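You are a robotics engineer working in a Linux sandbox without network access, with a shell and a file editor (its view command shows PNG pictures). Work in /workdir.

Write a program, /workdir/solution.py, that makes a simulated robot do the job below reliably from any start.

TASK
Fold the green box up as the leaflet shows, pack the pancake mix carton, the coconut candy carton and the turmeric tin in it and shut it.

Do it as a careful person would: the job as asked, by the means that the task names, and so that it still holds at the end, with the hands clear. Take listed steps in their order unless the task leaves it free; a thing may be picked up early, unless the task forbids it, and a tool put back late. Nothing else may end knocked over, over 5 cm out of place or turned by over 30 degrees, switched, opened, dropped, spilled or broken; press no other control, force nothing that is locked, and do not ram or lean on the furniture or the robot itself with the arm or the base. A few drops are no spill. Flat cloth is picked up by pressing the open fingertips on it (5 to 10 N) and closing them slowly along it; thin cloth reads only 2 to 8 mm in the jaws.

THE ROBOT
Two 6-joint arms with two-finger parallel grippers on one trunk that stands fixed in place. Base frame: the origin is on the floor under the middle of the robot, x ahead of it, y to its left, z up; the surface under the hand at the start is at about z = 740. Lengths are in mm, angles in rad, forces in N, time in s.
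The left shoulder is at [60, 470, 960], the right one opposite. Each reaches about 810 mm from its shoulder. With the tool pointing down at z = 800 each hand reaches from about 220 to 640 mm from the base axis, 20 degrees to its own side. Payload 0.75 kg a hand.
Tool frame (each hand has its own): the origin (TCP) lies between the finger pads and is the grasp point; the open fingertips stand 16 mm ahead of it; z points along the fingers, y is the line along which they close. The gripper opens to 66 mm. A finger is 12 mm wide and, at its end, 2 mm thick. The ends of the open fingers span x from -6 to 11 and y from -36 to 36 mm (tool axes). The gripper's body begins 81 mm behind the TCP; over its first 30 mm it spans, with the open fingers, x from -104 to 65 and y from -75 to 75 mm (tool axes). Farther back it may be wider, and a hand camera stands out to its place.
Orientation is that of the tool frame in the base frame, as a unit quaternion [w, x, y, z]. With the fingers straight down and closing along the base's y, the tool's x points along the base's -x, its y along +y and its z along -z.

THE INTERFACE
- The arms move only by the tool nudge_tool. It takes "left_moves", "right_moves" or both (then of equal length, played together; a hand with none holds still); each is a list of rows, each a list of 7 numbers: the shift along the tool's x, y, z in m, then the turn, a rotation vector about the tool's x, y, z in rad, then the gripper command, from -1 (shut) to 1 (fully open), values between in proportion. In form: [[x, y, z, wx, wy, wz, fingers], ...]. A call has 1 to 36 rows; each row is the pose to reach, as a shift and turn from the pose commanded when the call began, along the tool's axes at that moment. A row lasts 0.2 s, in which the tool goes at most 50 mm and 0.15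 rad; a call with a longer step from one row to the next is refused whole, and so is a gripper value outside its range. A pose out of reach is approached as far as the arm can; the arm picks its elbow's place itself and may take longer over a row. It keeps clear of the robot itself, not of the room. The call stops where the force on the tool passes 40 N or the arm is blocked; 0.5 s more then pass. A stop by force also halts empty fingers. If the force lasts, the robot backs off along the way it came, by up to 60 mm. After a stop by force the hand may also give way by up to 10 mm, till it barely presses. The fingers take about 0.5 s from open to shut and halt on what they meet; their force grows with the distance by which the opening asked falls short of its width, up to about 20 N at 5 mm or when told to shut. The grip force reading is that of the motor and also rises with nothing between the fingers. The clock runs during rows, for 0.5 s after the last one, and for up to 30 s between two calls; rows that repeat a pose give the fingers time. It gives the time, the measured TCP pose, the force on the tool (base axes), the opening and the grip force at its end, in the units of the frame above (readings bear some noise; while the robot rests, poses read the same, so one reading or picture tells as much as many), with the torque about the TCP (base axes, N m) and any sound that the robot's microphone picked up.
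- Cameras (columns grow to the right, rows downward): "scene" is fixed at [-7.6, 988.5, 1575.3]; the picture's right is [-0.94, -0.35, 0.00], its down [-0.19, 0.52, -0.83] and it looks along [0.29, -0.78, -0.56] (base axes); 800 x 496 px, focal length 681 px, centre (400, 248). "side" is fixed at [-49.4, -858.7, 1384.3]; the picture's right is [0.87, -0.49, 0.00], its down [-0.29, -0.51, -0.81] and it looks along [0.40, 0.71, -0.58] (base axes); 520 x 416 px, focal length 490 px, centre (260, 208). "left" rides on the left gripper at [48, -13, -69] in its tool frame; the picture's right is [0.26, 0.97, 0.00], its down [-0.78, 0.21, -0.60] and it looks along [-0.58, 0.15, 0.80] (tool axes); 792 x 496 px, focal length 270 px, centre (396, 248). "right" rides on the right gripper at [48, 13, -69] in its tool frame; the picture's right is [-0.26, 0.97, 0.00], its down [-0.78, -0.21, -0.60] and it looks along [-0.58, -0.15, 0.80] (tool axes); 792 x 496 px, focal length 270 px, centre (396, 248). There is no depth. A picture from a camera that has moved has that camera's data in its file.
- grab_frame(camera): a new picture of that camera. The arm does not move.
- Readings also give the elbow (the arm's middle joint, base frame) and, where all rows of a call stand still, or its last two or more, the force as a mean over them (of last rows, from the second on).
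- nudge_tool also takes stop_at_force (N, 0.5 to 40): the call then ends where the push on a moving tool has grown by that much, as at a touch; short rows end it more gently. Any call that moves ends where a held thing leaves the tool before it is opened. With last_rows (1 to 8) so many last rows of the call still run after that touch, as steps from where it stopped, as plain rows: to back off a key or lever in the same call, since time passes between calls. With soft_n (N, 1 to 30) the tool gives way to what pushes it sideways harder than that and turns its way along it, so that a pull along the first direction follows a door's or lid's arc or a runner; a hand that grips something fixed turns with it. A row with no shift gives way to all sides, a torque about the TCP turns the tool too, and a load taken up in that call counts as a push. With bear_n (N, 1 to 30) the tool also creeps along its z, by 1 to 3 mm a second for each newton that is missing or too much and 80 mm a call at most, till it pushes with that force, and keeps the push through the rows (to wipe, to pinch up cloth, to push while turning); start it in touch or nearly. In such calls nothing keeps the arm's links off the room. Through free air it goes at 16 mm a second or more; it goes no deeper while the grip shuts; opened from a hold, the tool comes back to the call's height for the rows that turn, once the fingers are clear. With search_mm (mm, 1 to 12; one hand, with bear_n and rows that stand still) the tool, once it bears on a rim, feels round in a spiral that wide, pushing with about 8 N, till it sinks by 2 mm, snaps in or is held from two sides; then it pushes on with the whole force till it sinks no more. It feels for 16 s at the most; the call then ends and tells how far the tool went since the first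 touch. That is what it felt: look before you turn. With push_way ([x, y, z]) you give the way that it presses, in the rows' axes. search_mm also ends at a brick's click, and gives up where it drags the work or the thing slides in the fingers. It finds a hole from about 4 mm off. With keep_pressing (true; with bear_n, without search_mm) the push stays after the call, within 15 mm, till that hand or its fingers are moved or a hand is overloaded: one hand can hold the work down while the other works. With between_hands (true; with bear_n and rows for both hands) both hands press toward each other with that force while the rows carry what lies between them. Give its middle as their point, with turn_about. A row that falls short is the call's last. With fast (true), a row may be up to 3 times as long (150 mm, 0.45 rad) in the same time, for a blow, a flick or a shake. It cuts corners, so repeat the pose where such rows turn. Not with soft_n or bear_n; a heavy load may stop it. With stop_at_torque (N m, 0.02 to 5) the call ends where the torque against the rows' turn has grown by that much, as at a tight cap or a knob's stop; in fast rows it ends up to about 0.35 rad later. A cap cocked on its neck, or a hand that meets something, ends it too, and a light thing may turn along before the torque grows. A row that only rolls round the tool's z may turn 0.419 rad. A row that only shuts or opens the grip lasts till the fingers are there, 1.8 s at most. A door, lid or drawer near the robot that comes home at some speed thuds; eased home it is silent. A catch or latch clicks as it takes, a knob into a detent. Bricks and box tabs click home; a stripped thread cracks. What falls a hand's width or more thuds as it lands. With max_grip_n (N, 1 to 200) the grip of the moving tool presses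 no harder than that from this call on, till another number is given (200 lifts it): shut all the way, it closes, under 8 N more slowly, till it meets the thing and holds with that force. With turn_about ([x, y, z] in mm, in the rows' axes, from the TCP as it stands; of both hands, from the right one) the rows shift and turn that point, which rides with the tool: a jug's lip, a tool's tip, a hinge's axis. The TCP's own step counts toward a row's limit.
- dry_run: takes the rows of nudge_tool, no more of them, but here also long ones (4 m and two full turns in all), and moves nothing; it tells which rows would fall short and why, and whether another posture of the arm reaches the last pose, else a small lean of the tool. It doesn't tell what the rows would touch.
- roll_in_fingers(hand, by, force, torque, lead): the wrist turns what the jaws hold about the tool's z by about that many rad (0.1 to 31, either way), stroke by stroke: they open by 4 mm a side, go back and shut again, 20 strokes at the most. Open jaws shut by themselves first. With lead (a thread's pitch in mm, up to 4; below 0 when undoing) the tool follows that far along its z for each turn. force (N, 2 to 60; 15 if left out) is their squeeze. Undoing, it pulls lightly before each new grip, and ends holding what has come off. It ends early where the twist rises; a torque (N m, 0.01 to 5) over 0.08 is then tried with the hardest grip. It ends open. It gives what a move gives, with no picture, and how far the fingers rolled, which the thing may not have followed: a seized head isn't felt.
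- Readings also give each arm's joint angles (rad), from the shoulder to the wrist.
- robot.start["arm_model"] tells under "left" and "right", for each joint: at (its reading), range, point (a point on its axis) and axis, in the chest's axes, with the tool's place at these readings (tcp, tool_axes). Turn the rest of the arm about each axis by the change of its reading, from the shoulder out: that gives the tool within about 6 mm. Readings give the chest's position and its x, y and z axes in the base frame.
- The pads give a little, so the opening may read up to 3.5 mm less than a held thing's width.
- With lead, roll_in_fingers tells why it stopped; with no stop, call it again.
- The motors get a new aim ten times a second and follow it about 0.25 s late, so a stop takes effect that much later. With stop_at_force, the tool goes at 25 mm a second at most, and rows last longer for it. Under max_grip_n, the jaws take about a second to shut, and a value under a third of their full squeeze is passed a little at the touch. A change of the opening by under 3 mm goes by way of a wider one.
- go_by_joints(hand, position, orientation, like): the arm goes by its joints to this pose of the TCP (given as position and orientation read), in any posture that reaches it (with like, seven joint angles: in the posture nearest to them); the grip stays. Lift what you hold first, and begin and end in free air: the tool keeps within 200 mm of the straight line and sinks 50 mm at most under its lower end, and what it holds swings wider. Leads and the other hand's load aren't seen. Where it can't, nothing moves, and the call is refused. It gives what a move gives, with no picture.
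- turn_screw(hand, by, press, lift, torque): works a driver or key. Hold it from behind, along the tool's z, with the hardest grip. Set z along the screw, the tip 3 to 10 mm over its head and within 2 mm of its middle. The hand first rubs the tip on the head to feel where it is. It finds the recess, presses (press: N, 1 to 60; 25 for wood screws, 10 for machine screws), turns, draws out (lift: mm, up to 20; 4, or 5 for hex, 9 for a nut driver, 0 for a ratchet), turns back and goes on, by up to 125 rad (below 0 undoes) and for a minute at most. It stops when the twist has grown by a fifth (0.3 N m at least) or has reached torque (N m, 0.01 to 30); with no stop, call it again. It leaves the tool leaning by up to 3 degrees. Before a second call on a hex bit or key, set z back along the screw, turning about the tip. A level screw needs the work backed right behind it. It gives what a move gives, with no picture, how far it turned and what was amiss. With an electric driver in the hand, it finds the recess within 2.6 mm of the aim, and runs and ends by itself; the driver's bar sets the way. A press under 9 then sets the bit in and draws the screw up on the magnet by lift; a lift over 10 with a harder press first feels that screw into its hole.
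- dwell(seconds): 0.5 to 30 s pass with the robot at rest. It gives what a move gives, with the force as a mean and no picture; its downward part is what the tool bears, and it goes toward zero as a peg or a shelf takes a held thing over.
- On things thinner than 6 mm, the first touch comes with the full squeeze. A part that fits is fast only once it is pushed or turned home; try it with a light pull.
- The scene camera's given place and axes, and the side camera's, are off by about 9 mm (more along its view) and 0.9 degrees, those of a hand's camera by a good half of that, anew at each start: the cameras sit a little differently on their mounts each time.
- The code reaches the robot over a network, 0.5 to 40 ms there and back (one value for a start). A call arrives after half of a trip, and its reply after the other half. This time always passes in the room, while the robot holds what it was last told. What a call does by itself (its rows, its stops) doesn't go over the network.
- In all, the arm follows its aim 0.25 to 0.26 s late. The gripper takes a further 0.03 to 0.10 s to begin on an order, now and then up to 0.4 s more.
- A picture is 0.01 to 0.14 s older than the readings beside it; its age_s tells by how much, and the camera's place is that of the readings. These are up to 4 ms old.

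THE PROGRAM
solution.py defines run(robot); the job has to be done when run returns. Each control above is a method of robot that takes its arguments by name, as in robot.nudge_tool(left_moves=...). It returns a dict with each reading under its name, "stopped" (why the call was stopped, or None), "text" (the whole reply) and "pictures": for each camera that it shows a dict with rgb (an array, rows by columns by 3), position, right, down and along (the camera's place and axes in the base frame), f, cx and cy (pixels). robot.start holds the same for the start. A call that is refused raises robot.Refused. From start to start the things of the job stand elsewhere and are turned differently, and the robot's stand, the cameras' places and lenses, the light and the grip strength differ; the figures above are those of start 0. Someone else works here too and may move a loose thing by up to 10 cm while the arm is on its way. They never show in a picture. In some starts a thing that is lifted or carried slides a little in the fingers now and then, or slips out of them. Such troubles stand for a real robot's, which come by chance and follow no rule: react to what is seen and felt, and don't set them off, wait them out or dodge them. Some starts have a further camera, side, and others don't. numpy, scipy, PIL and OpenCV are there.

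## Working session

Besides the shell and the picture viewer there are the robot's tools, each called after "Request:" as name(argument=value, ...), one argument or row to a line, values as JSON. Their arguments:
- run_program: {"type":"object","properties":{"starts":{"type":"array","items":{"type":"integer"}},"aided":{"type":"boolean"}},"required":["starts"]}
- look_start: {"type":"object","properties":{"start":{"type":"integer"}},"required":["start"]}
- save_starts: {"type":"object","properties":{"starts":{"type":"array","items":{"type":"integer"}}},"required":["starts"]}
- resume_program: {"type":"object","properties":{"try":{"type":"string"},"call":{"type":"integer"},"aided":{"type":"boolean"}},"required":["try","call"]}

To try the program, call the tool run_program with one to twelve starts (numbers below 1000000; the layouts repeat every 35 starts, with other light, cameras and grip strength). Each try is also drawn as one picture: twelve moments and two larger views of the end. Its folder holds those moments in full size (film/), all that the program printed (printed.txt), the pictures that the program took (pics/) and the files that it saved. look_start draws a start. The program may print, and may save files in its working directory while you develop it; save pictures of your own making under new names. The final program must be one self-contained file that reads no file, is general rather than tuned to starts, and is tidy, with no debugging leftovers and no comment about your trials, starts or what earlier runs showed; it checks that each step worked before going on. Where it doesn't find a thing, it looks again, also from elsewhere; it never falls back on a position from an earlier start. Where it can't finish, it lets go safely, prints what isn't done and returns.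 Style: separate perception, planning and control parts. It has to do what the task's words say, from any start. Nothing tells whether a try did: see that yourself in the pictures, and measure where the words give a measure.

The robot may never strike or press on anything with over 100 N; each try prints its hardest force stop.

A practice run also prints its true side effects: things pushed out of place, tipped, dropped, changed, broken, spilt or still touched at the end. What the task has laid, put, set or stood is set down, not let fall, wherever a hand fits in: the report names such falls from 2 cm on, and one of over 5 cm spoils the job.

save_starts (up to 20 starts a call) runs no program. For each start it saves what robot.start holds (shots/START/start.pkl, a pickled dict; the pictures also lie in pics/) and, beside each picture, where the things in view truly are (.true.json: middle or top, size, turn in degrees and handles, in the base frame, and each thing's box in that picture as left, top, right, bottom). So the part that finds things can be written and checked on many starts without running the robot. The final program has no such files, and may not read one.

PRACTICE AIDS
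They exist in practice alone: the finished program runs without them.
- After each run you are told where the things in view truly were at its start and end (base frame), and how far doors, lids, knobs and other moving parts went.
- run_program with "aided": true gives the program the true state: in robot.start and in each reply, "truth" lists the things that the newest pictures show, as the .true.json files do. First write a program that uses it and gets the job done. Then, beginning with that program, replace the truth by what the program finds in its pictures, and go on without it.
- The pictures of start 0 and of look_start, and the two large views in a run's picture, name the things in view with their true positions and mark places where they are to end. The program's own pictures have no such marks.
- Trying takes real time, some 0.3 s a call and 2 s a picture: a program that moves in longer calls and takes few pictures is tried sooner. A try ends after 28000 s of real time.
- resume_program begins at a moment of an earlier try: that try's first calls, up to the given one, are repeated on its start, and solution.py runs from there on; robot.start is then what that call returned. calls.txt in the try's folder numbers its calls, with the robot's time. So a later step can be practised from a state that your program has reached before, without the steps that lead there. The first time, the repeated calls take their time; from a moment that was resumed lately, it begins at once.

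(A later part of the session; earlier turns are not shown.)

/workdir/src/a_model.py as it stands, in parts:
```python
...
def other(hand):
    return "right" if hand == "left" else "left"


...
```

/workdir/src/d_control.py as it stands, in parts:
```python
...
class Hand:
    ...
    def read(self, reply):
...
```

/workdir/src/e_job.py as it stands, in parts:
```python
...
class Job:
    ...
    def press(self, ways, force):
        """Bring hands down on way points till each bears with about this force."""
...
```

```bash
cd /workdir && cat src/c_planning.py src/d_control.py
```

```text
# =====================================================================================
# PLANNING
# =====================================================================================

OPEN, AJAR = 66.0, 28.0
SCOOP = -6.0
PLATFORM_X, PLATFORM_Z = 180.0, 820.0
ROW_TURNS = np.array([0.07, 0.07, 0.08, 0.12, 0.12, 0.13])


class Way:
    """A way point: the tool's true pose, the opening, and the force that a point of the tool exerts."""

    def __init__(self, T, grip=None, push=(0, 0, 0), at=(5, 0, 16)):
        self.T, self.grip, self.push, self.at = T, grip, np.array(push, float), np.array(at, float)

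    def shifted(self, shift, push=(0, 0, 0)):
        return Way(pose(shift) @ self.T, self.grip, push, self.at)


class Stance:
    """A hand that works in the plane across a crease, with its fingers closing in that plane.

    Places are given outward from the crease and upward. A tilt turns the hand in the sense of the
    fold; the lean along the crease and the side that the camera is on stay fixed.
    """

    INNER, MIDDLE, OUTER = -1, 0, 1

    def __init__(self, box, name, along, lean, flip):
        panel = PANELS[name]
        axes = np.array([panel.outward, -panel.axis, Z]).T
        self.frame = box.frames()[panel.parent] @ pose(panel.pivot - along * panel.axis, axes)
        self.name, self.along, self.lean, self.flip = name, along, lean, flip
        rim = np.vstack([PANELS[n].edge_points for n in family(name)]) - panel.pivot
        self.length = (rim @ panel.outward)[np.abs(rim @ panel.axis + along) < 4].max()
        self.rotation = turn(X * rad(lean)) @ np.array([flip * Y, flip * X, -Z]).T
        self.corner = 5.75 - 4.75 * np.sign(np.round(self.rotation[2, 0], 2))

    def on(self, box):
        """The same stance where the box now lies."""
        return Stance(box, self.name, self.along, self.lean, self.flip)

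    def edge(self, degrees):
        """Where the underside of the panel's free edge is."""
        return polar(self.length, degrees, CARD / 2)

    def tip(self, finger, width):
        return np.array([self.corner, self.flip * finger * width / 2, 16.0])

    def way(self, finger, out, up, tilt, width=OPEN, push=(0, 0)):
        R, tip = turn(-Y * rad(tilt)) @ self.rotation, self.tip(finger, width)
        return Way(self.frame @ pose((out, 0, up) - R @ tip, R), width, self.frame[:3, [0, 2]] @ push, tip)

    def place(self, T, finger, width=OPEN):
        """Where a fingertip is, outward and upward, for a tool pose."""
        return apply(inverse(self.frame) @ T, self.tip(finger, width))[[0, 2]]

    def across(self, force):
        return force @ self.frame[:3, [0, 2]]


def polar(radius, degrees, under=0.0):
    """A point of a panel folded by so many degrees, this far under its middle plane."""
    a = rad(degrees)
    return np.array([radius * np.cos(a) + under * np.sin(a), radius * np.sin(a) - under * np.cos(a)])


FINGER_BALLS = np.array([(5.5, 2, 11, 5), (5, 5, 0, 9), (4, 9, -15, 14), (-6, 13, -32, 15), (12, 13, -32, 15),
                         (-12, 14, -54, 17), (17, 14, -54, 17)], float)
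BODY_BALLS = np.array([(0, y, -89, 24) for y in (-55, -27, 0, 27, 55)] + [
    (48, -13, -80, 20), (48, 13, -80, 20), (-80, 0, -105, 31), (-45, 0, -118, 27),
    (0, 0, -125, 42), (0, 0, -165, 40), (0, 0, -200, 44)], float)
TIP_BALLS = 6


def hand_balls(T, width):
    """Balls (x, y, z, radius) that cover a hand, from the fingertips back."""
    fingers = np.stack([(FINGER_BALLS + (0, width / 2, 0, 0)) * (1, s, 1, 1) for s in (1, -1)], axis=1)
    balls = np.vstack([fingers.reshape(-1, 4), BODY_BALLS])
    return np.c_[apply(T, balls[:, :3]), balls[:, 3]]


def arm_balls(arm, q, width):
    elbow, wrist, _, T = arm.links(q)
    forearm = wrist + np.linspace(0.15, 1, 6)[:, None] * (elbow - wrist)
    return np.vstack([hand_balls(T, width), np.c_[forearm, np.full(6, 42.0)]])


def card_balls(box, names):
    """Small balls that cover some panels."""
    frames, points = box.frames(), [np.zeros((0, 3))]
    for name in names:
        rim = PANELS[name].edge_points[::2]
        points += [apply(frames[name], rim + share * (rim.mean(axis=0) - rim) + Z * CARD / 2) for share in (0, 0.5)]
    points = np.vstack(points)
    return np.c_[points, np.full(len(points), 2.0)]


def gap(a, b):
    """The least distance between two sets of balls."""
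    if not len(a) or not len(b):
        return np.inf
    return (cdist(a[:, :3], b[:, :3]) - a[:, 3:] - b[:, 3]).min()


def room_gap(balls):
    """The least distance of a hand, beyond its fingers, from the table and the robot's platform."""
    body = balls[2 * len(FINGER_BALLS):]
    outside = np.hypot(np.maximum(balls[:, 0] - PLATFORM_X, 0), np.maximum(balls[:, 2] - PLATFORM_Z, 0))
    return min((body[:, 2] - body[:, 3]).min() - TABLE_Z, (outside - balls[:, 3]).min() - 15)


def sweep(arm, ways):
    """How awkward some way points are for an arm, and the balls that it sweeps; None if out of reach."""
    cost, q, balls = 0.0, None, []
    for way in ways:
        q, before = arm.joints(way.T, q), q
        if q is None or before is not None and np.abs(q - before).max() > 2:
            return None
        span = np.linalg.norm(arm.links(q)[1] - arm.shoulder)
        margin = np.minimum(q - arm.limits[:, 0], arm.limits[:, 1] - q).min()
        cost = max(cost, (max(span - 555, 0) / 18) ** 2 + max(0.4 - q[4], 0) * 12 + max(0.3 - margin, 0) * 12)
        balls.append(arm_balls(arm, q, OPEN if way.grip is None else way.grip))
    return cost, np.array(balls)


def tightness(distance, wanted):
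    return (max(wanted - distance, 0) / 6) ** 2


def rank(arm, options, avoid=(), count=1):
    """The options (cost, way points, anything) that suit the arm best and keep clear, with cost and swept balls.

    avoid lists balls, the distance wanted from them and whether the fingertips may touch them.
    """
    best = []
    for cost, ways, option in sorted(options, key=lambda o: o[0]):
        limit = best[-1][0] if len(best) == count else 40.0
        if cost >= limit:
            break
        swept = sweep(arm, ways)
        if swept and cost + swept[0] < limit:
            cost, balls = cost + swept[0], swept[1]
            cost += tightness(min(room_gap(b) for b in balls), 12)
            for obstacle, wanted, touching in avoid:
                if cost < limit:
                    cost += tightness(gap(balls[:, TIP_BALLS * touching:].reshape(-1, 4), obstacle), wanted)
            if cost < limit:
                best = sorted(best + [(cost, option, balls.reshape(-1, 4))], key=lambda o: o[0])[:count]
    return best


def best_of(plans, what):
    """Of plans (cost, ...), the cheapest, without its cost."""
    if not plans:
        raise Failed(f"no arm posture was found for {what}")
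    plan = min(plans, key=lambda p: p[0])
    print("  plan", what, round(plan[0], 1))  # DEBUG
    return plan[1:]


def plan_route(arm, start, end, width, obstacles):
    """Joint angles that lead from start to end around some balls, and the least distance on the way."""
    def distance(q):
        balls = arm_balls(arm, q, width)
        return min(gap(balls, obstacles), room_gap(balls) + 10, (balls[:, 2] - balls[:, 3]).min() - TABLE_Z - 12)

    def aside(q, rise, back):
        T = arm.tool(q)
        return arm.joints(pose(rise * Z + back * unit((arm.shoulder - T[:3, 3]) * (1, 1, 0))) @ T, q)

    wanted = min(28.0, distance(start) - 1, distance(end) - 1)
    best = (-np.inf, None)
    for rise, back in sorted(product((0, 45, 90, 150, 220), (0, 50, 110, 190)), key=sum):
        corners = [start, aside(start, rise, back), aside(end, rise, back), end]
        corners = [q for q in corners if q is not None]
        path = [a + (b - a) * share for a, b in zip(corners, corners[1:]) if np.abs(b - a).max() > 1e-4
                for share in np.linspace(0, 1, int(np.abs((b - a) / ROW_TURNS).max()) + 2)[1:]] or [end]
        least = min(map(distance, path))
        if least >= wanted:
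            return path, np.inf
        best = max(best, (least, path), key=lambda b: b[0])
    return best[::-1]


def leaning(arm, point, tilt, heading=0.0, spin=0.0):
    """A tool orientation that leans toward the arm's shoulder, or by heading degrees beside it."""
    toward = turn(Z * rad(heading)) @ unit((arm.shoulder - point) * (1, 1, 0))
    upright = np.array([toward, np.cross(-Z, toward), -Z]).T
    return turn(np.cross(Z, toward) * rad(tilt)) @ upright @ turn(Z * rad(spin))


def fingertips(point, R, width=0.0):
    """The way point that sets the lowest corner of the fingertips on a point."""
    corners = np.array([(x, y, 16.0) for x in (1.0, 5.75, 10.5) for y in (-width / 2 - 1, 0, width / 2 + 1)])
    heights = corners @ R[2]
    tip = corners[heights < heights.min() + 0.3].mean(axis=0)
    return Way(pose(point - R @ tip, R), width, at=tip)


def pin_options(arm, spots, shift=(0, 0, 0)):
    """Ways in which the shut fingertips may press on one of the spots (cost, point), and drag it by a shift."""
    options = []
    for (cost, point), tilt, heading, spin in product(spots, (10, 20, 30, 40, 48), (-50, -25, 0, 25, 50), (0, 90, -90)):
        way = fingertips(point, leaning(arm, point, tilt, heading, spin))
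        ways = [way, way.shifted(shift)] if np.any(shift) else [way]
        options.append((cost + (tilt / 30) ** 2 + abs(heading) / 60 + abs(spin) / 200, ways, way))
    return options


def family(name):
    return [n for n in PANELS if Box.hangs_on(n, name)]


def standing_balls(box, without=()):
    """Balls on the panels that do not lie flat."""
    return card_balls(box, [n for n, T in box.frames().items() if T[2, 2] < 0.95 and n not in without])


def holding_way(stance, angle, offset):
    """The outer finger, told to shut, bears on the free edge of a panel that stands at some degrees."""
    way = stance.way(stance.OUTER, *(stance.edge(angle) + offset + (5, 0)), SCOOP, push=polar(-2, angle))
    return Way(way.T, 0.0, way.push, way.at)


def over_ways(stance, angles):
    """The outer fingertip pushes a raised panel over through some angles."""
    return [stance.way(stance.OUTER, *polar(stance.length - 8, a, CARD / 2), SCOOP, AJAR, polar(5, a + 90))
            for a in angles]


def plan_fold(arms, box, name, obstacles):
    """Which hand folds a panel over, its stance and tilt, and how the other holds the panel's parent down."""
    standing = standing_balls(box, family(name))
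    moving = np.vstack([card_balls(box.folded({name: rad(a)}), family(name)) for a in (45, 90, 130, 165)])
    plans = []
    for worker in HANDS:
        options = []
        for along, lean, flip in product((-40, 0, 40), range(-40, 41, 10), (1, -1)):
            stance = Stance(box, name, along, lean, flip)
            ways = [stance.way(stance.OUTER, stance.length + 8, up, SCOOP) for up in (-CARD / 2, 60)]
            ways += over_ways(stance, (90, 160))
            options.append((abs(abs(lean) - 10) / 20 + abs(along) / 60, ways, stance))
        for cost, stance, swept in rank(arms[worker], options, [(standing, 8, 0), (obstacles, 15, 0)], 8):
            spots = [((v / 12) ** 2 + (out + 95) ** 2 / 400, apply(stance.frame, (out, v, CARD / 2)))
                     for out in (-90, -105, -120) for v in (-15, 0, 15)]
            avoid = [(swept, 16, 0), (moving, 10, 0), (standing, 10, 0), (obstacles, 15, 0)]
            for more, pin, _ in rank(arms[other(worker)], pin_options(arms[other(worker)], spots), avoid):
                plans.append((cost + more, worker, stance, pin))
    return best_of(plans, "the " + name)


def ear_ways(box, name, lean, flip, angles, width=0.0):
    """The fingers hold an ear from above, leaning toward its crease, while it stands at some angles."""
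    panel, ways = PANELS[name], []
    upward = np.sign(panel.pivot[0]) * X
    along = -np.cos(rad(lean)) * upward + np.sin(rad(lean)) * panel.outward
    R = np.array([np.cross(flip * Z, along), flip * Z, along]).T
    hold = pose(panel.pivot + 45 * panel.outward + 4 * upward - R @ (5.75, 0, 16), R)
    for a in angles:
        side = np.interp(a, (angles[0], angles[0] + 40), (min(box.angles[panel.parent], rad(93)), rad(90)))
        ways.append(Way(box.folded({name: rad(a), panel.parent: side}).frames()[name] @ hold, width))
    return ways


def plan_ears(arms, box, end, obstacles):
    """For the two ears at one end: the hand that folds them, its hold on each, and the other hand's on the floor."""
    worker, toward = ("left", 1) if end == "front" else ("right", -1)
    holds, swept = {}, []
    for name in (f"{side} {end} ear" for side in ("near", "far")):
        angles = np.linspace(np.degrees(box.angles[name]), 160, 8)
        options = [(abs(lean - 6) / 10, ear_ways(box, name, lean, flip, angles), (lean, flip))
                   for lean, flip in product((-6, 0, 6, 12, 18), (1, -1))]
        holds[name], balls = best_of(rank(arms[worker], options, [(obstacles, 15, 0)]), "the " + name)
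        swept.append(balls)
    spots = [((y / 70) ** 2, apply(box.place, (0, toward * y, CARD))) for y in (20, 45, 70, 120)]
    avoid = [(np.vstack(swept), 25, 0), (standing_balls(box), 10, 0), (obstacles, 15, 0)]
    pin = best_of(rank(arms[other(worker)], pin_options(arms[other(worker)], spots), avoid), "holding the box")[0]
    return worker, holds, pin


def wall_point(front, curl, radius):
    """A point on the inner wall's outer face, with the front wall and the two creases above it at some degrees."""
    return (polar(-TOP_HINGE - HALF_DEPTH, front) + polar(TOP_HINGE - INNER_HINGE, front + min(0.85 * curl, 90))
            + polar(radius, front + curl, CARD / 2))


def rolling_ways(stance, front, curl):
    """From under the inner wall's edge, one fingertip rolls it over while the other brings the front wall up."""
    edge = wall_point(front, curl, 51)
    low = max(edge[1] - 19, 5)
    ways = [stance.way(stance.INNER, edge[0] + out, low, -45, 0.0) for out in (10, (low - edge[1]) / 3)]
    for a, b, width in ((10, 62, 10), (25, 75, 36), (42, 85, 44), (60, 90, 44)):
        if a > front + 5:
            ways.append(stance.way(stance.INNER, *wall_point(a, b, 31), -45, width))
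    for a, b, radius in ((78, 98, 36), (90, 110, 30), (90, 135, 27), (90, 160, 24), (90, 180, 22)):
        inner, outer = wall_point(a, b, 31), polar(radius, a, CARD / 2)
        span = outer - inner
        ways.append(stance.way(stance.INNER, *inner, np.degrees(np.arctan2(span[1], span[0])), np.linalg.norm(span)))
    return ways


def plan_front(arms, box, obstacles):
    """The left hand's stance at the front wall, and the right hand's hold on the floor."""
    standing, options = standing_balls(box, family("front")), []
    for lean, flip in product(range(-30, 31, 10), (1, -1)):
        stance = Stance(box, "front", 0, lean, flip)
        ways = [stance.way(stance.OUTER, 118, 0, SCOOP)] + rolling_ways(stance, 0, 40)
        options.append((abs(lean) / 15, ways, stance))
    stance, swept = best_of(rank(arms["left"], options, [(standing, 5, 0), (obstacles, 15, 0)]), "the front wall")
    spots = [((y / 70) ** 2, apply(box.place, (0, y, CARD))) for y in (0, 20, 45, 70)]
    avoid = [(swept, 20, 0), (standing, 10, 0), (obstacles, 15, 0)]
    return stance, best_of(rank(arms["right"], pin_options(arms["right"], spots), avoid), "holding the box")[0]

# =====================================================================================
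# CONTROL: the two hands
# =====================================================================================

class Hand:
    """One arm's state: what it was told, what it reads, and how far its joints trail."""

    STIFFNESS = np.array([230.0, 230.0, 230.0, 115.0, 115.0, 60.0]) * 1000

    def __init__(self, name, start):
        self.name = name
        self.arm = Arm(name, start)
        self.calibration = Calibration(self.arm)
        self.read(start)
        self.told = self.aim = self.q = np.array(start["arm_model"][name]["at"])[Arm.JOINTS]
        self.way = np.zeros(6)
        self.strain = np.zeros(6)
        self.grip = 66.0
        self.trail = {1: np.array([-.003, -.009, -.007, -.005, -.002, -.005]),
                      -1: np.array([.003, .0048, .003, .005, .007, .005])}

    def read(self, reply):
        q = np.array(reply[self.name + "_joint angles"])[Arm.JOINTS]
        tcp = self.arm.tool(q)[:3, 3]
        J = self.arm.levers(q, tcp)
        self.q = q + J @ np.linalg.solve(J.T @ J + 1e5 * np.eye(3), reply[self.name + "_position"] - tcp)
        self.force = np.array(reply[self.name + "_wrist_force"])
        self.moment = np.array(reply[self.name + "_moment"])
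        self.width = reply[self.name + "_grip_width"]

    @property
    def pose(self):
        """Where the tool truly is."""
        return self.calibration.tool(self.q)

    @property
    def goal(self):
        """Where the tool was last sent."""
        return self.calibration.tool(self.aim)

    def restart_from(self, way):
        """Let the next path begin at a way point, so that the joints take up their friction as from there."""
        self.aim = self.calibration.joints(way.T, self.aim)

    def strain_for(self, q, way):
        """How far beyond their places the joints have to be told, to exert a way point's force."""
        return self.arm.levers(q, apply(self.arm.tool(q), way.at)) @ way.push / self.STIFFNESS

    def trail_scale(self, q, way):
        """A shoulder that lifts trails in proportion to the weight that it bears."""
        scale = np.ones(6)
        if way[1] < 0:
            scale[1] = max(self.arm.weight_torques(q)[1], 2.0)
        return scale

    def expected_trail(self, q, way):
        return np.where(way > 0, self.trail[1], np.where(way < 0, self.trail[-1], 0)) * self.trail_scale(q, way)

    def learn_trail(self, joints):
        """Take in how far the given joints trail after a move through free air."""
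        seen = (self.q - self.told) / self.trail_scale(self.q, self.way)
        for j in np.flatnonzero(joints):
            self.trail[self.way[j]][j] += 0.35 * (seen[j] - self.trail[self.way[j]][j])


class Hands:
    """Moves the hands along paths of true poses, making up for the joints' friction."""

    def __init__(self, robot):
        self.robot = robot
        self.hand = {name: Hand(name, robot.start) for name in HANDS}
        self.heard = ""
        self.log = []

    def __getitem__(self, name):
        return self.hand[name]

    def look(self, camera):
        picture = self.robot.grab_frame(camera=camera)["pictures"][camera]
        if camera in HANDS:
            return View(picture, self[camera].calibration, self[camera].q)
        return View(picture)

    def move(self, paths, step=25.0, free=True, **options):
        """Play paths (hand: list of poses or way points) together, way point by way point."""
        paths = {h: [w if isinstance(w, Way) else Way(w) for w in path] for h, path in paths.items()}
        count = max(len(path) for path in paths.values())
        now = {h: (self[h].goal, self[h].aim, self[h].grip, self[h].strain) for h in paths}
        rows = {h: [] for h in paths}
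        for k in range(count):
            targets = {h: path[min(k, len(path) - 1)] for h, path in paths.items()}
            gaps = np.array([apart(now[h][0], targets[h].T) for h in paths])
            pieces = int(max(gaps[:, 0].max() / step, gaps[:, 1].max() / min(0.1, step / 120))) + 1
            for h, way in targets.items():
                start, q, grip_was, strain_was = now[h]
                grip = grip_was if way.grip is None else way.grip
                for share in np.arange(1, pieces + 1) / pieces:
                    q = self[h].calibration.joints(blend(start, way.T, share), q)
                    if q is None:
                        raise Failed(f"the {h} hand cannot reach {np.round(way.T[:3, 3])}")
                    strain = strain_was + (self[h].strain_for(q, way) - strain_was) * share
                    rows[h].append((q, grip_was + (grip - grip_was) * share, strain))
                now[h] = (way.T, q, grip, strain)
        return self.play(rows, free, **options)

    def balls(self, name):
        return arm_balls(self[name].arm, self[name].q, self[name].grip)

    def go(self, name, way, obstacles):
        """Go to a way point through free air, around some balls and the other arm."""
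        hand = self[name]
        way = way if isinstance(way, Way) else Way(way)
        grip = hand.grip if way.grip is None else way.grip
        q = hand.calibration.joints(way.T)
        if q is None:
            raise Failed(f"the {name} hand cannot reach {np.round(way.T[:3, 3])}")
        path, least = plan_route(hand.arm, hand.aim, q, max(grip, hand.grip),
                                 np.vstack([obstacles, self.balls(other(name))]))
        if least < 4:
            raise Failed(f"the {name} hand has no free way to {np.round(way.T[:3, 3])}")
        return self.play({name: [(q, grip, np.zeros(6)) for q in path]})

    def set_grip(self, name, widths, force):
        """Move the fingers alone, one opening a row, with no more than some force."""
        return self.send({name: [(self[name].told, width) for width in widths]}, max_grip_n=force)

    def play(self, rows, free=True, slew=1.0, **options):
        """Send rows of joint angles, openings and strains, each joint told ahead by what it will trail."""
        orders, travel = {}, {}
        for h, path in rows.items():
            hand = self[h]
            orders[h], travel[h], loose, mark = [], np.zeros(6), hand.told - hand.strain, hand.aim.copy()
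            lead = loose - hand.aim
            for q, grip, strain in path:
                change = q - mark
                moves = np.abs(change) > np.where(change * hand.way > 0, 0.0, 0.0015)
                way = np.where(moves, np.sign(change), hand.way)
                travel[h] = np.where(way == hand.way, travel[h], 0) + np.abs(change) * moves
                loose = np.where(moves, q - hand.expected_trail(q, way), loose)
                mark, hand.way = np.where(moves, q, mark), way
                lead = lead + np.clip(loose - q - lead, -slew, slew)
                orders[h].append((q + lead + strain, grip))
            hand.aim, hand.strain = path[-1][0], path[-1][2]
        reply = self.send(orders, **options)
        if free and not reply["stopped"]:
            for h in rows:
                if not self[h].strain.any():
                    self[h].learn_trail((travel[h] > 0.03) & (self[h].way != 0))
        return reply

    def send(self, orders, **options):
        """Turn orders into the robot's rows, in as many calls as it takes."""
        names = list(orders)
        last = {h: self[h].told for h in names}
        steps = []
        for k in range(len(orders[names[0]])):
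            gaps = np.array([apart(self[h].arm.tool(last[h]), self[h].arm.tool(orders[h][k][0])) for h in names])
            pieces = int(max(gaps[:, 0].max() / 46, gaps[:, 1].max() / 0.135)) + 1
            for i in range(1, pieces + 1):
                steps.append({h: (last[h] + (orders[h][k][0] - last[h]) * i / pieces, orders[h][k][1]) for h in names})
            last = {h: orders[h][k][0] for h in names}
        for first in range(0, len(steps), 36):
            batch, moves = steps[first:first + 36], {}
            for h in names:
                back = inverse(self[h].arm.tool(self[h].told))
                shifts = [(back @ self[h].arm.tool(s[h][0]), s[h][1]) for s in batch]
                moves[h + "_moves"] = [[*map(float, D[:3, 3] / 1000), *map(float, turn_vector(D[:3, :3])),
                                        float(np.clip(grip / 33 - 1, -1, 1))] for D, grip in shifts]
                self[h].told, self[h].grip = batch[-1][h]
            reply = self.robot.nudge_tool(**moves, **options)
            self.take(reply)
            if reply["stopped"] or "out of reach" in reply["text"]:
                print("stopped:", reply["stopped"], [l for l in reply["text"].split("\n") if "reach" in l])  # DEBUG
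                for hand in self.hand.values():
                    hand.told = hand.aim = hand.q
                    hand.way, hand.strain = np.zeros(6), np.zeros(6)
                raise Stopped(reply["stopped"] or "a pose was out of reach")
            for h in names: self.log.append((h, self[h].told, self[h].q, self[h].force, self[h].moment, self[h].way))  # DEBUG
        return reply

    def dwell(self, seconds):
        self.take(self.robot.dwell(seconds=seconds))

    def take(self, reply):
        self.reply = reply
        for hand in self.hand.values():
            hand.read(reply)
        for line in reply["text"].split("\n"):
            if "sound" in line or "click" in line or "heard" in line:
                self.heard += line + "\n"
                print("HEARD", line)  # DEBUG

    def settle(self, *names, within=0.8):
        """Take out what is left between goal and reading, in free air."""
        for _ in range(3):
            orders = {}
            for h in names:
                hand = self[h]
                distance, angle = apart(hand.pose, hand.goal)
                if distance > within or angle > 0.015:
                    miss = hand.aim - hand.q
                    moves = np.abs(miss) > np.array([.001, .001, .0015, .004, .003, .008])
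                    way = np.where(moves, np.sign(miss), hand.way)
                    told = np.where(way == hand.way, hand.told + miss * moves,
                                    hand.aim - 0.9 * hand.expected_trail(hand.aim, way))
                    hand.way = way
                    orders[h] = [(told, hand.grip)]
            if not orders:
                return
            self.send(orders)
```

```bash
cd /workdir && cat src/e_job.py dev/common_dev.py dev/e12.py dev/e15.py dev/e16.py; cat tools/mock.py tools/trace.py tools/build.sh
```

```text
# =====================================================================================
# CONTROL: the job
# =====================================================================================

class Job:
    def __init__(self, robot):
        self.hands = Hands(robot)
        self.arms = {h: self.hands[h].arm for h in HANDS}
        self.box = None
        self.fixed = np.zeros((0, 4))

    def angle(self, name):
        return np.degrees(self.box.angles[name])

    def go(self, name, way):
        self.hands.go(name, way, np.vstack([self.fixed, standing_balls(self.box)]))

    def park(self, name):
        point = np.array([330.0, 380.0 * self.arms[name].side, 900.0])
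        self.go(name, Way(pose(point, leaning(self.arms[name], point, 0)), OPEN))

    def press(self, ways, force):
        """Bring hands down on way points till each bears with about this force."""
        hands = self.hands
        for h, way in ways.items():
            self.go(h, way.shifted(35 * Z))
        push = dict.fromkeys(ways, 0.6 * force)
        hands.move({h: [w.shifted(8 * Z)] for h, w in ways.items()})
        hands.move({h: [w, w.shifted(0 * Z, -Z * push[h] / 2), w.shifted(0 * Z, -Z * push[h])]
                    for h, w in ways.items()}, step=6, free=False)
        for _ in range(4):
            off = [h for h in ways if abs(hands[h].force[2] - force) > 3]
            if not off:
                break
            for h in off:
                push[h] += np.clip(0.8 * (force - hands[h].force[2]), -6, 8)
            hands.move({h: [ways[h].shifted(0 * Z, -Z * push[h])] for h in off}, free=False)
        print("press", {h: (hands[h].force, round(push[h], 1)) for h in ways})  # DEBUG
        return push

    def let_up(self, *names):
        goals = {h: self.hands[h].goal for h in names}
        self.hands.move({h: [T, pose(10 * Z) @ T, pose(45 * Z) @ T] for h, T in goals.items()}, step=12, free=False)

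    def drag(self, place):
        """Slide the blank to a place with a hand at each end of its floor."""
        plans, spots = {}, {"left": (0, -140, CARD), "right": (0, 170, CARD)}
        for h, spot in spots.items():
            start, end = apply(self.box.place, spot), apply(place, spot)
            options = pin_options(self.arms[h], [(0, start)], end - start)
            plans[h] = best_of(rank(self.arms[h], options, [(self.fixed, 15, 0), (standing_balls(self.box), 10, 0)]), "sliding the blank")[0]
        push = self.press(plans, 13)
        places = [blend(self.box.place, place, share) for share in np.linspace(0.125, 1, 8)]
        self.hands.move({h: [plans[h].shifted(apply(T, spot) - apply(self.box.place, spot), -Z * push[h]) for T in places]
                         for h, spot in spots.items()}, step=8, free=False)
        print("dragged", [self.hands[h].force for h in HANDS])  # DEBUG
        self.let_up(*HANDS)
        self.locate()

    def touch_down(self, name, way):
        """Lower a hand toward a way point in small steps, till it rests lightly on what lies about there."""
        hands, hand = self.hands, self.hands[name]
        hands.move({name: [way.shifted(10 * Z), way.shifted(5 * Z)]}, step=4, free=False)
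        free, lowest, unmoved = hand.force[2], hand.pose[2, 3], 0
        for height in np.arange(3.8, -9, -1.2):
            hands.move({name: [way.shifted(height * Z)]}, free=False)
            unmoved = (unmoved + 1) * (hand.pose[2, 3] > lowest - 0.4)
            lowest = hand.pose[2, 3]
            print("%.1f %.1f %.0f |" % (height, lowest - way.T[2, 3], hand.force[2]), end=" ")  # DEBUG
            if unmoved and hand.force[2] > free + 6 - 1.5 * unmoved:
                break

    def catch_edge(self, worker, stance, angle):
        """Set the outer fingertip low beside a panel's free edge and shut it softly against the edge.

        Gives by how much the fingertip reads outside and above that edge, or None where it met none.
        """
        hands, hand = self.hands, self.hands[worker]
        edge = stance.edge(angle)
        if edge[1] > 24:
            hands.move({worker: [stance.way(stance.OUTER, *(edge + (8, -20)), SCOOP)]}, step=8)
        else:
            self.touch_down(worker, stance.way(stance.OUTER, edge[0] + 5, -CARD / 2, SCOOP))
        hands.set_grip(worker, [0.0] * 8, 4)
        self.report("edge w%.0f" % hand.width, worker, stance)  # DEBUG
        offset = stance.place(hand.pose, stance.OUTER, hand.width) - edge
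        return offset if offset[0] > -9 and hand.width > 20 else None

    def nudge_edge(self, worker, stance, offset):
        """Raise a caught edge by the little that its crease's friction keeps up, and let it go."""
        hands, hand = self.hands, self.hands[worker]
        hand.restart_from(holding_way(stance, 0, offset - (0, 7)))
        up = -4.0
        for _ in range(18):
            hands.move({worker: [holding_way(stance, 0, offset + (0, up))]}, step=1.0, free=False, slew=0.012)
            if stance.place(hand.pose, stance.OUTER, hand.width)[1] > stance.edge(0)[1] + offset[1] + 1.3:
                break
            up += 0.7 + 0.35 * np.clip(hand.force[2], 0, 6)
        self.report("nudged", worker, stance)  # DEBUG
        hands.set_grip(worker, [OPEN] * 2, 200)

    def raise_edge(self, worker, stance, offset, start, top):
        """Carry a caught edge up its arc by friction, while the shutting fingers keep up the push."""
        self.hands[worker].restart_from(holding_way(stance, start, offset - (0, 5)))
        ways = [holding_way(stance, start, offset - (0, 3))]
        ways += [holding_way(stance, a, offset) for a in np.linspace(start, top, int((top - start) / 2.3) + 4)]
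        self.hands.move({worker: ways}, step=3, free=False, slew=0.008, max_grip_n=5)
        self.report("raised w%.0f" % self.hands[worker].width, worker, stance)  # DEBUG
        return self.hands[worker].width > 8

    def lift_panel(self, worker, stance):
        """Raise a panel past half way up. Gives by how much the fingertip reads off, or None where it fell back.

        The very tip holds little, so a flat panel is first nudged up and then taken lower.
        """
        hands, angle = self.hands, self.angle(stance.name)
        hands.move({worker: [stance.way(stance.OUTER, *(stance.edge(angle) + (9, 9)), SCOOP)]})
        hands.settle(worker)
        offset = self.catch_edge(worker, stance, angle)
        if offset is not None and angle < 3:
            self.nudge_edge(worker, stance, offset)
            offset, angle = self.catch_edge(worker, stance, 0), 0
        if offset is not None and self.raise_edge(worker, stance, offset, angle, 62):
            return np.array([offset[0], offset[1] + stance.edge(angle)[1] + CARD / 2 if angle < 20 else 0.0])
        hands.set_grip(worker, [OPEN], 200)
        hands.move({worker: [stance.way(stance.OUTER, stance.length + 10, stance.length, SCOOP)]}, step=12, free=False)
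        return None

    def push_over(self, worker, stance, offset, final, hold):
        """Fold a raised panel over to some degrees, and hold it there. The fingertip reads off by the offset."""
        hands, hand, finger = self.hands, self.hands[worker], stance.OUTER
        plane, radius = stance.frame[:3, [0, 2]], stance.length - 8

        def tip():
            return stance.place(hand.pose, finger, hand.width) - offset

        ways = [way.shifted(plane @ offset, way.push) for way in over_ways(stance, np.linspace(75, 132, 6))]
        hands.move({worker: ways}, step=6, free=False, max_grip_n=200)
        self.report("over", worker, stance)  # DEBUG
        aim, goal = polar(radius, 132, CARD / 2), polar(radius, final, CARD / 2)
        aim += (aim - tip()).clip(-5, 5) * (1, 0)
        for _ in range(8):
            miss = tip()[1] - goal[1]
            if miss < 1:
                break
            aim += np.clip(min(0.7 * miss + 1.5, (30 - np.linalg.norm(hand.force)) / 2), 0, 10) * np.array([-0.45, -1])
            hands.move({worker: [stance.way(finger, *(aim + offset), SCOOP, AJAR, (-3, -5))] * 6}, step=3, free=False)
            self.report("down", worker, stance)  # DEBUG
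        hands.dwell(hold)
        self.report("held", worker, stance)  # DEBUG
        ways = [stance.way(finger, *polar(radius - 3, a, 6), SCOOP, AJAR) for a in np.linspace(final - 15, 100, 3)]
        ways += [stance.way(finger, 14, up, SCOOP, AJAR) for up in (radius, stance.length + 25)]
        hands.move({worker: ways}, step=12, free=False)
        self.report("done", worker, stance)  # DEBUG

    def fold_over(self, name, final, hold):
        """Crease a panel so far over that it springs back to about upright."""
        worker, stance, pin = plan_fold(self.arms, self.box, name, self.fixed)
        print("==", name, worker, stance.along, stance.lean, stance.flip, "pin", np.round(apply(inverse(stance.frame) @ pin.T, pin.at)), np.round(pin.T[:3, 2], 2))  # DEBUG
        self.park(other(worker))
        self.go(worker, stance.way(stance.OUTER, stance.length + 8, stance.length + 10, SCOOP))
        self.press({other(worker): pin}, 21)
        for _ in range(6):
            self.locate()
            stance = stance.on(self.box)
            pinned = self.hands[other(worker)].pose[:3, 3]
            offset = self.lift_panel(worker, stance)
            if offset is not None:
                offset[0] += stance.across(self.hands[other(worker)].pose[:3, 3] - pinned)[0]
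                print("offset", offset, self.hands[other(worker)].pose[:3, 3] - pinned)  # DEBUG
                self.push_over(worker, stance, offset, final, hold)
                break
        self.let_up(other(worker))
        self.locate()

    def turn_ear(self, worker, name, hold, final):
        """Pinch an ear and turn it about its crease to some degrees."""
        hands, angle = self.hands, self.angle(name)
        start = ear_ways(self.box, name, *hold, [angle], 30.0)[0]
        self.go(worker, start.shifted(50 * Z))
        hands.move({worker: [start]}, step=12)
        hands.settle(worker)
        hands.set_grip(worker, [0.0] * 6, 10)
        there = ear_ways(self.box, name, *hold, np.linspace(angle, final, 20))
        hands.move({worker: there}, step=25, free=False)
        hands.dwell(1.5)
        print(name, hold, "pushed", np.degrees(true_box(hands).angles[name]).round(), np.degrees(true_box(hands).angles[PANELS[name].parent]).round(), hands[worker].force, hands[worker].width, apart(hands[worker].pose, there[-1].T))  # DEBUG
        back = ear_ways(self.box, name, *hold, [-90, *np.linspace(final, 90, 7)])[2:]
        free = Way(back[-1].T, 24.0)
        hands.move({worker: back + [free, free, free, free.shifted(50 * Z)]}, step=25, free=False, max_grip_n=200)

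    def fold_ears(self, end, final):
        worker, holds, pin = plan_ears(self.arms, self.box, end, self.fixed)
        self.park(worker)
        self.press({other(worker): pin}, 15)
        for name, hold in holds.items():
            self.locate()
            self.turn_ear(worker, name, hold, final)
        self.let_up(other(worker))
        self.locate()

    def curl_inner_wall(self, stance):
        """Crease the inner wall till its edge stands well off the table."""
        inner = Stance(self.box, "top", 0, stance.lean, stance.flip)
        self.go("left", inner.way(inner.OUTER, inner.length + 8, inner.length + 10, SCOOP))
        for _ in range(6):
            self.locate()
            inner = inner.on(self.box)
            if self.lift_panel("left", inner) is not None:
                ways = [inner.way(inner.OUTER, out, 49, SCOOP, 50.0, (-4, 0)) for out in (20, 8, 35, 64)]
                self.hands.move({"left": ways[:2]}, step=6, free=False, max_grip_n=200)
                self.report("curled", "left", inner)  # DEBUG
                self.hands.move({"left": [way.shifted(0 * Z) for way in ways[2:]] + [ways[-1].shifted(25 * Z)]}, step=10, free=False)
                return

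    def fold_front(self):
        hands = self.hands
        stance, pin = plan_front(self.arms, self.box, self.fixed)
        print("== front", stance.lean, stance.flip, "pin", np.round(apply(inverse(self.box.place) @ pin.T, pin.at)), np.round(pin.T[:3, 2], 2))  # DEBUG
        self.park("left")
        self.press({"right": pin}, 19)
        self.curl_inner_wall(stance)
        self.locate()
        state(self)  # DEBUG
        stance = stance.on(self.box)
        ways = rolling_ways(stance, self.angle("front"), self.angle("top") + self.angle("inner"))
        self.go("left", ways[0].shifted(30 * Z + 15 * stance.frame[:3, 0]))
        hands.move({"left": ways[:1]}, step=10)
        for way in ways[1:]:
            hands.move({"left": [way]}, step=6, free=False)
            b = true_box(hands, True); print("inner", np.round(stance.on(b).place(hands["left"].pose, -1, hands["left"].width)), "w%.0f" % hands["left"].width, "F", np.round(stance.across(hands["left"].force)), [round(np.degrees(b.angles[n])) for n in ("front", "top", "inner", "near side", "far side", "near front ear", "far front ear")], np.round(b.place[:2, 3]))  # DEBUG
        hands.set_grip("left", [0.0] * 5, 200)
        print("squeezed", hands["left"].width, hands.reply["text"][:200])  # DEBUG
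        hands.set_grip("left", [14, 20, 30, 45, OPEN, OPEN], 200)
        self.let_up("left")
        self.let_up("right")
        self.locate()

import pickle, os
def frame(z, x):
    z=unit(z); x=unit(np.array(x,float)-z*(np.array(x)@z))
    return np.array([x,np.cross(z,x),z]).T
def tips(p,R,lat=0.0):
    return pose(np.asarray(p,float)-R@np.array([5.0,lat,16.0]),R)
DOWN=frame([0,0,-1],[-1,0,0])
def truth_box(reply):
    T={t['name']:t for t in reply['truth']}; b=T['green box']
    return on_table(*b['centre'][:2],rad(b['yaw']))
def angles(reply):
    return {t['name'][10:]:t['now'] for t in reply.get('truth',[]) if 'now' in t and abs(t['now'])>.5}
def dev_calibrate(H,box):
    views=[]
    c=box.place[:3,3]
    for h,sg in (('left',1),('right',-1)):
        H.move({other(h):[pose([300,-sg*400,980],DOWN)]},step=40)
        for (dx,dy,z,tx,ty,yaw) in [(-30,120,900,0,-.3,0),(-60,60,830,.3,-.5,1.2),(-10,130,820,-.1,-.2,-1.2),(-100,20,850,.5,-.6,0),(0,170,810,.3,0,0.3),(-70,80,880,-.1,-.6,-.7),(-40,100,810,.5,-.7,.8)]:
            R=frame([tx,ty*sg,-1],[-np.cos(yaw),np.sin(yaw)*sg,0])
            T=pose([c[0]+dx,c[1]+(dy if sg>0 else -dy-130),z],R)
            if H[h].calibration.joints(T) is None: print('skip'); continue
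            H.move({h:[T,T]},step=40); views.append(H.look(h))
            print(h,'err',np.round(H[h].pose[:3,3]-T[:3,3],1))
    H.move({'right':[pose([300,-400,980],DOWN)]},step=40)
    box,n,doubt=fit_box(views,box,shift=10,reaches=(30,20,12,8,5,3,3),calibrations=[H[h].calibration for h in HANDS])
    print('box',np.round(box.place[:2,3],1),np.degrees(yaw_of(box.place)),n,doubt)
    for h in HANDS: v=H[h].calibration.values; print(h,np.round(np.degrees(v[:12]),2),np.round(v[12:15],1),np.round(np.degrees(v[15:]),2))
    return box,views
def save_state(H,box,name):
    pickle.dump((H.hand,box),open('/workdir/tmp/state_%s.pkl'%name,'wb')) if False else None
    pickle.dump(dict(hands={h:{k:v for k,v in vars(H[h]).items() if k not in('arm','calibration')}|dict(values=H[h].calibration.values) for h in HANDS},place=box.place,angles=box.angles),open('/workdir/tmp/state_%s.pkl'%name,'wb'))
def load_state(robot,name):
    s0=pickle.load(open('/workdir/shots/0/start.pkl','rb'))
    st=robot.start
    class R0: start=s0
    H=Hands(R0); H.robot=robot
    d=pickle.load(open('/workdir/tmp/state_%s.pkl'%name,'rb'))
    for h in HANDS:
        v=dict(d['hands'][h]); H[h].calibration.values=v.pop('values'); vars(H[h]).update(v)
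    return H,Box(d['place'],d['angles'])

def show(H,tag,cam='scene'):
    r=H.robot.grab_frame(camera=cam)
    T={t['name']:t for t in r.get('truth',[])}
    b=T.get('green box',{})
    print(tag,b.get('centre'),b.get('yaw'),b.get('tilt'),angles(r),'| F',H['left'].force,H['right'].force)
def tip_of(H,h,box):
    return np.round(apply(inverse(box.place)@H[h].pose,[5,0,16]),1)
def bt(box,p,z,x,lat=0.0):
    "tip pose given in box frame"
    return box.place@tips(p,frame(z,x),lat)
def stiffness(H):
    "regress joint torque on lag"
    rows=[]
    for h,told,q,F,M,way in H.log:
        a=H[h].arm; _,_,axes,T=a.links(q)
        rows.append((told-q, -(a.levers(q,T[:3,3])@F/1000+axes@M), a.weight_torques(q)))
    d,t,g=map(np.array,zip(*rows))
    K=[]
    for j in range(6):
        A=np.c_[d[:,j],g[:,j]]; c=np.linalg.lstsq(A,t[:,j],rcond=None)[0]; K.append(c[0])
        print('joint',j,np.round(c,2),'rms',np.round(np.std(t[:,j]-A@c),3),'of',np.round(np.std(t[:,j]),3))
    return np.array(K)
def _key(r): return '/workdir/tmp/st/%.2f_%.1f_%.1f.pkl'%(r['t'],r['left_position'][0],r['right_position'][1])
_send=Hands.send
def _saving_send(self,*a,**k):
    return _save(self,_send(self,*a,**k))
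def _save(self,r):
    if os.environ.get('MOCK'): return r
    pickle.dump({h:{k:v for k,v in vars(self[h]).items() if k not in('arm','calibration')}|dict(values=self[h].calibration.values) for h in HANDS}|dict(reply={k:v for k,v in r.items() if k!='pictures'}),open(_key(r),'wb'))
    return r
Hands.send=_saving_send
def resume(robot,fallback='cal12'):
    H,box=load_state(robot,fallback)
    import glob
    num=lambda f:np.array(os.path.basename(f)[:-4].split('_'),float)
    fs=[f for f in glob.glob('/workdir/tmp/st/*.pkl') if np.all(abs(num(f)-num(_key(robot.start)))<(3,4,4))]
    ds=[pickle.load(open(f,'rb')) for f in sorted(fs,key=os.path.getmtime,reverse=True)]
    far=lambda d:sum(np.abs(np.array(d['reply'][h+'_position'])-robot.start[h+'_position']).max()+.2*abs(d['reply'][h+'_grip_width']-robot.start[h+'_grip_width']) for h in HANDS)+abs(d['reply']['t']-robot.start['t'])
    if not ds: raise SystemExit('RESYNC!! '+_key(robot.start))
    d=min(ds,key=far); print('resumed at',_key(robot.start)[16:],'off %.2f'%far(d))
    for h in HANDS:
        v=dict(d[h]); H[h].calibration.values=v.pop('values'); vars(H[h]).update(v)
    H.reply=robot.start
    return H,None
TN={'near side':'right side','far side':'left side','near wing':'right lid wing','far wing':'left lid wing','flap':'lid flap','inner':'inner wall','top':'wall top','front':'front wall','back':'back wall','lid':'lid',
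 'near front ear':'right front ear','far front ear':'left front ear','near back ear':'right back ear','far back ear':'left back ear'}
_known={}
def true_box(H,look=False):
    r=H.robot.grab_frame(camera='scene') if look else H.reply
    for t in r['truth']: _known[t['name']]=t
    b=_known['green box']
    return Box(on_table(*b['centre'][:2],rad(b['yaw'])),{n:rad(_known['green box '+t]['now']) for n,t in TN.items() if 'green box '+t in _known})


def dev_locate(self,*a,**k):
    self.box=true_box(self.hands,True)
Job.locate=dev_locate
def dev_report(self,t,h,S):
    H=self.hands; hand=H[h]; b=true_box(H); a=b.angles[S.name]; S2=S.on(b); p=S2.place(hand.pose,1,hand.width)
    sh=apply(inverse(S.frame)@S2.frame,[0,0,0])
    print(t,'tip',np.round(p,1),'r,u %.1f %.1f'%(p@(np.cos(a),np.sin(a)),p@(-np.sin(a),np.cos(a))),'F',np.round(S.across(hand.force)),'ang %.1f'%np.degrees(a),np.round(sh[:2]))
Job.report=dev_report
def job(robot):
    H,box=resume(robot)
    J=Job.__new__(Job); J.hands=H; J.arms={h:H[h].arm for h in HANDS}; J.fixed=np.zeros((0,4)); J.locate(); return J
def state(J): print('STATE',np.round(J.box.place[:2,3]),round(np.degrees(yaw_of(J.box.place))),{n:round(np.degrees(a)) for n,a in J.box.angles.items() if abs(a)>.03})
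def trial(J,worker,stance,tilt,w,ff,top=10):
    hands, hand, length = J.hands, J.hands[worker], LENGTH[stance.name]
    J.box=true_box(hands); stance=stance.on(J.box); finger=-1
    print('--',tilt,w,ff)
    hands.move({worker: [stance.way(finger, length + 10, 7, tilt,0)]},max_grip_n=200)
    hands.settle(worker)
    for depth in range(0, 9, 2):
        hands.move({worker: [stance.way(finger, length + 6, -depth, tilt,0, push=(0, -3))]}, step=4, free=False)
        if hand.force[2] > 6: break
    level = stance.place(hand.pose, finger,0)[1]
    def W(a,up=0,f=0,g=0,grip=w):
        v=stance.way(finger,*(polar(length,a)+(6,level+up)),tilt,0,push=polar(-g,a)+(0,-f)); v.grip=grip; return v
    d=-depth-level
    def rep(t):
        b=true_box(hands); a=b.angles[stance.name]; S2=stance.on(b); p=S2.place(hand.pose,finger,hand.width); sh=apply(inverse(stance.frame)@S2.frame,[0,0,0])
        print(t,'w%.0f g%.1f'%(hand.width,hands.reply[worker+'_gripper_force']),np.round(p,1),'r,u %.1f %.1f'%(p@(np.cos(a),np.sin(a)),p@(-np.sin(a),np.cos(a))),'F',np.round(hand.force),'ang %.1f'%np.degrees(a),np.round(sh[:2]))
    rep('down')
    hands.move({worker:[W(0,d,3,0,w*s) for s in np.linspace(.2,1,5)]+[W(0,d,3,ff*s) for s in (.3,.6,1)]},free=False); rep('edge')
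    ways=[W(0,d*s,3*s,ff) for s in np.linspace(1,0,4)]+[W(a,0,0,ff) for a in np.linspace(0,1,10)**1.2*top]
    hands.move({worker:ways},free=False,slew=.003); rep('lift')
    for a in np.arange(top+3,40,3.):
        hands.move({worker:[W(a-1.5,0,0,ff),W(a,0,0,ff)]},free=False,slew=.003); rep(a)
        if a>14 and true_box(hands).angles[stance.name]<.07: break
    hands.move({worker: [Way(hand.goal,0),stance.way(finger, length + 14, polar(length, a)[1] + 5, tilt,0)]}, step=10, free=False)
    return np.degrees(true_box(hands).angles[stance.name])
def run(robot):
    J=job(robot); S=Stance(J.box,'far side',25,-40,-1); g=J.hands['right']
    for a in [(2,24,3),(2,30,5)]:
        r=trial(J,'left',S,*a); print('rest',r)
        if r>2.5 or J.hands['right'].force[2]<10: break
def run(robot):
    J=job(robot)
    state(J)
    if os.environ.get('MOCK'): Job.catch_edge=lambda *a:np.zeros(2); Job.raise_edge=lambda *a:True;Job.locate=lambda s:None; J.box=Box(on_table(400,0,np.pi))
    J.fold_over('far side',162,5); state(J)
    if os.environ.get('MOCK'): J.box=J.box.folded({'far side':1.6})
    J.fold_over('near side',162,5); state(J)
    if os.environ.get('MOCK'): J.box=J.box.folded({'near side':1.6,'far side':1.6})
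    J.fold_ears('front',154); state(J)
    J.fold_ears('back',160); state(J)
    J.fold_front(); state(J)
def run(robot):
    J=job(robot); H=J.hands; w='left'; hand=H[w]
    S=Stance(J.box,'far side',40,-40,-1)
    offset=S.place(hand.pose,1,hand.width)-S.edge(0)
    print(offset)
    hand.restart_from(holding_way(S,0,offset-(0,5)))
    ways=[holding_way(S,0,offset-(0,3))]*3+[holding_way(S,a,offset) for a in np.linspace(0,62,30)]
    for way in ways[:16]:
        try: H.move({w:[way]},step=3,free=False,slew=.008,max_grip_n=5)
        except Stopped: print(H.reply['text'][:1100]); return
        print(np.round(H['right'].force),np.round(H['right'].pose[:3,3],1),np.round((hand.told-hand.q)*1000),end=' ')
        J.report('w%.0f'%hand.width,w,S)
"""mock.py [run_dir call]: runs solution.py on an ideal robot to catch errors"""
import sys,os,pickle,glob,json,io,contextlib; os.environ['MOCK']='1'
sys.path.insert(0,'/workdir'); sys.path.insert(0,'/workdir/tools')
import numpy as np, solution as S, common
s0=common.start(0)
class Robot:
    class Refused(Exception): pass
    def __init__(s,start):
        s.start=start; s.arm={h:S.Arm(h,s0) for h in S.HANDS}; s.r=dict(start); s.t=0; s.calls=0
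        s.q={h:np.array(start[h+'_joint angles'])[S.Arm.JOINTS] for h in S.HANDS}
    def nudge_tool(s,**k):
        s.calls+=1
        for h in S.HANDS:
            rows=k.get(h+'_moves')
            if not rows: continue
            T0=s.arm[h].tool(s.q[h]); n=len(rows)
            for r in rows:
                q=s.arm[h].joints(T0@S.pose(np.array(r[:3])*1000,S.turn(r[3:6])),s.q[h])
                if q is None: print('MOCK unreachable',h); continue
                s.q[h]=q
            s.r[h+'_joint angles']=list(np.insert(s.q[h],2,0)); s.r[h+'_position']=list(s.arm[h].tool(s.q[h])[:3,3]); s.r[h+'_grip_width']=(rows[-1][6]+1)*33
        s.t+=n*.2+.5
        return dict(s.r,stopped=None,text='')
    def grab_frame(s,camera): s.calls+=1; return dict(pictures={camera:s0['pictures'][camera]},truth=s.r.get('truth',[]))
    def go_by_joints(s,**k): return dict(s.r,stopped=None,text='')
    def dwell(s,seconds): return dict(s.r,stopped=None,text='')
if len(sys.argv)>2:
    t=[l.split()[1] for l in open(sys.argv[1]+'/calls.txt') if l.split()[0]==sys.argv[2]][0]
    fs=[f for f in glob.glob('/workdir/tmp/st/*.pkl') if abs(float(os.path.basename(f).split('_')[0])-float(t))<.06]
    start=pickle.load(open(max(fs,key=os.path.getmtime),'rb'))['reply']
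else:
    d=pickle.load(open('/workdir/tmp/state_cal12.pkl','rb')); start=dict(s0)
    for h in S.HANDS:
        q=d['hands'][h]['q']; start[h+'_joint angles']=list(np.insert(q,2,0)); start[h+'_position']=list(S.Arm(h,s0).tool(q)[:3,3])
    start['truth']=list(common.truth(12).values())
R=Robot(start); out=io.StringIO()
try:
    with contextlib.redirect_stdout(out): S.run(R)
finally:
    L=out.getvalue().split('\n'); print('\n'.join([l for l in L[:-4] if 'MOCK' in l][:8]+L[-int(os.environ.get("N",4)):])); print('mock time',round(R.t),'calls',R.calls)
"""trace.py run first last: readings of saved states"""
import sys,glob,os,pickle,numpy as np
sys.path.insert(0,'/workdir')
run=sys.argv[1]; a,b=int(sys.argv[2]),int(sys.argv[3])
t1=os.path.getmtime(run+'/printed.txt')
F=glob.glob('/workdir/tmp/st/*.pkl')
for l in open(run+'/calls.txt'):
    n,t,_,k=l.split()[:4]
    if not a<=int(n)<=b or k!='nudge_tool': continue
    fs=[f for f in F if abs(float(os.path.basename(f).split('_')[0])-float(t))<.06 and os.path.getmtime(f)<t1+5]
    if not fs: continue
    d=pickle.load(open(max(fs,key=os.path.getmtime),'rb')); r=d['reply']
    print(n,*[f"| {h[0]} {np.round(r[h+'_position'],1)} F {np.round(r[h+'_wrist_force']).astype(int)} w{r[h+'_grip_width']:.0f} g{r[h+'_gripper_force']:.0f} lag {np.round((d[h]['told']-d[h]['q'])*1000).astype(int)}" for h in ('left','right')])
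#!/bin/bash
# build.sh [extra files]: concatenates src into solution.py
cd /workdir; cat src/[a-z]_*.py "$@" > solution.py
```

View /workdir/start0/pics/000_scene.png

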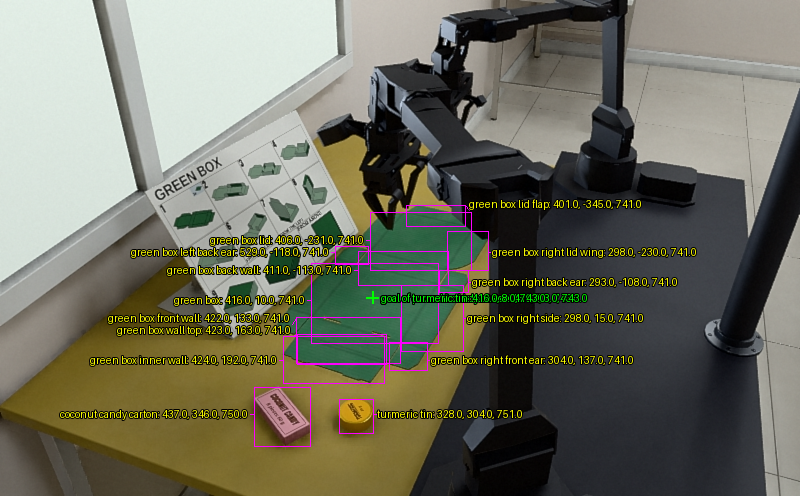

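```bash
cd /workdir && python3 - <<'E'
import re
p='src/c_planning.py'; s=open(p).read()
s=s.replace("product((-40, 0, 40), range(-40, 41, 10), (1, -1))","product((-78, -40, 0, 40, 78), range(-40, 41, 10), (1, -1))")
s=s.replace("options.append((abs(abs(lean) - 10) / 20 + abs(along) / 60, ways, stance))","options.append(((lean / 18) ** 2 + abs(along) / 150, ways, stance))")
open(p,'w').write(s)
p='src/e_job.py'; s=open(p).read()
s=s.replace("self.press({other(worker): pin}, 21)","self.press({other(worker): pin}, 19)")
open(p,'w').write(s)
E
tools/build.sh dev/common_dev.py dev/e15.py && N=400 python3 tools/mock.py runs/037_start12 54 | grep -E "plan|==|mock"
```

```text
  plan the far side 7.8
== far side right -78 30 1 pin [-120.    0.    1.] [ 0.25 -0.43 -0.87]
  plan the near side 9.4
== near side right 0 -10 1 pin [-105.  -15.    1.] [-0.16 -0.73 -0.67]
  plan the near front ear 0.0
  plan the far front ear 3.3
  plan holding the box 1.9
  plan the near back ear 0.0
  plan the far back ear 3.3
  plan holding the box 1.9
  plan the front wall 0.0
  plan holding the box 1.3
== front 0 1 pin [-0. 45.  3.] [ 0.21  0.27 -0.94]
mock time 235 calls 133
```

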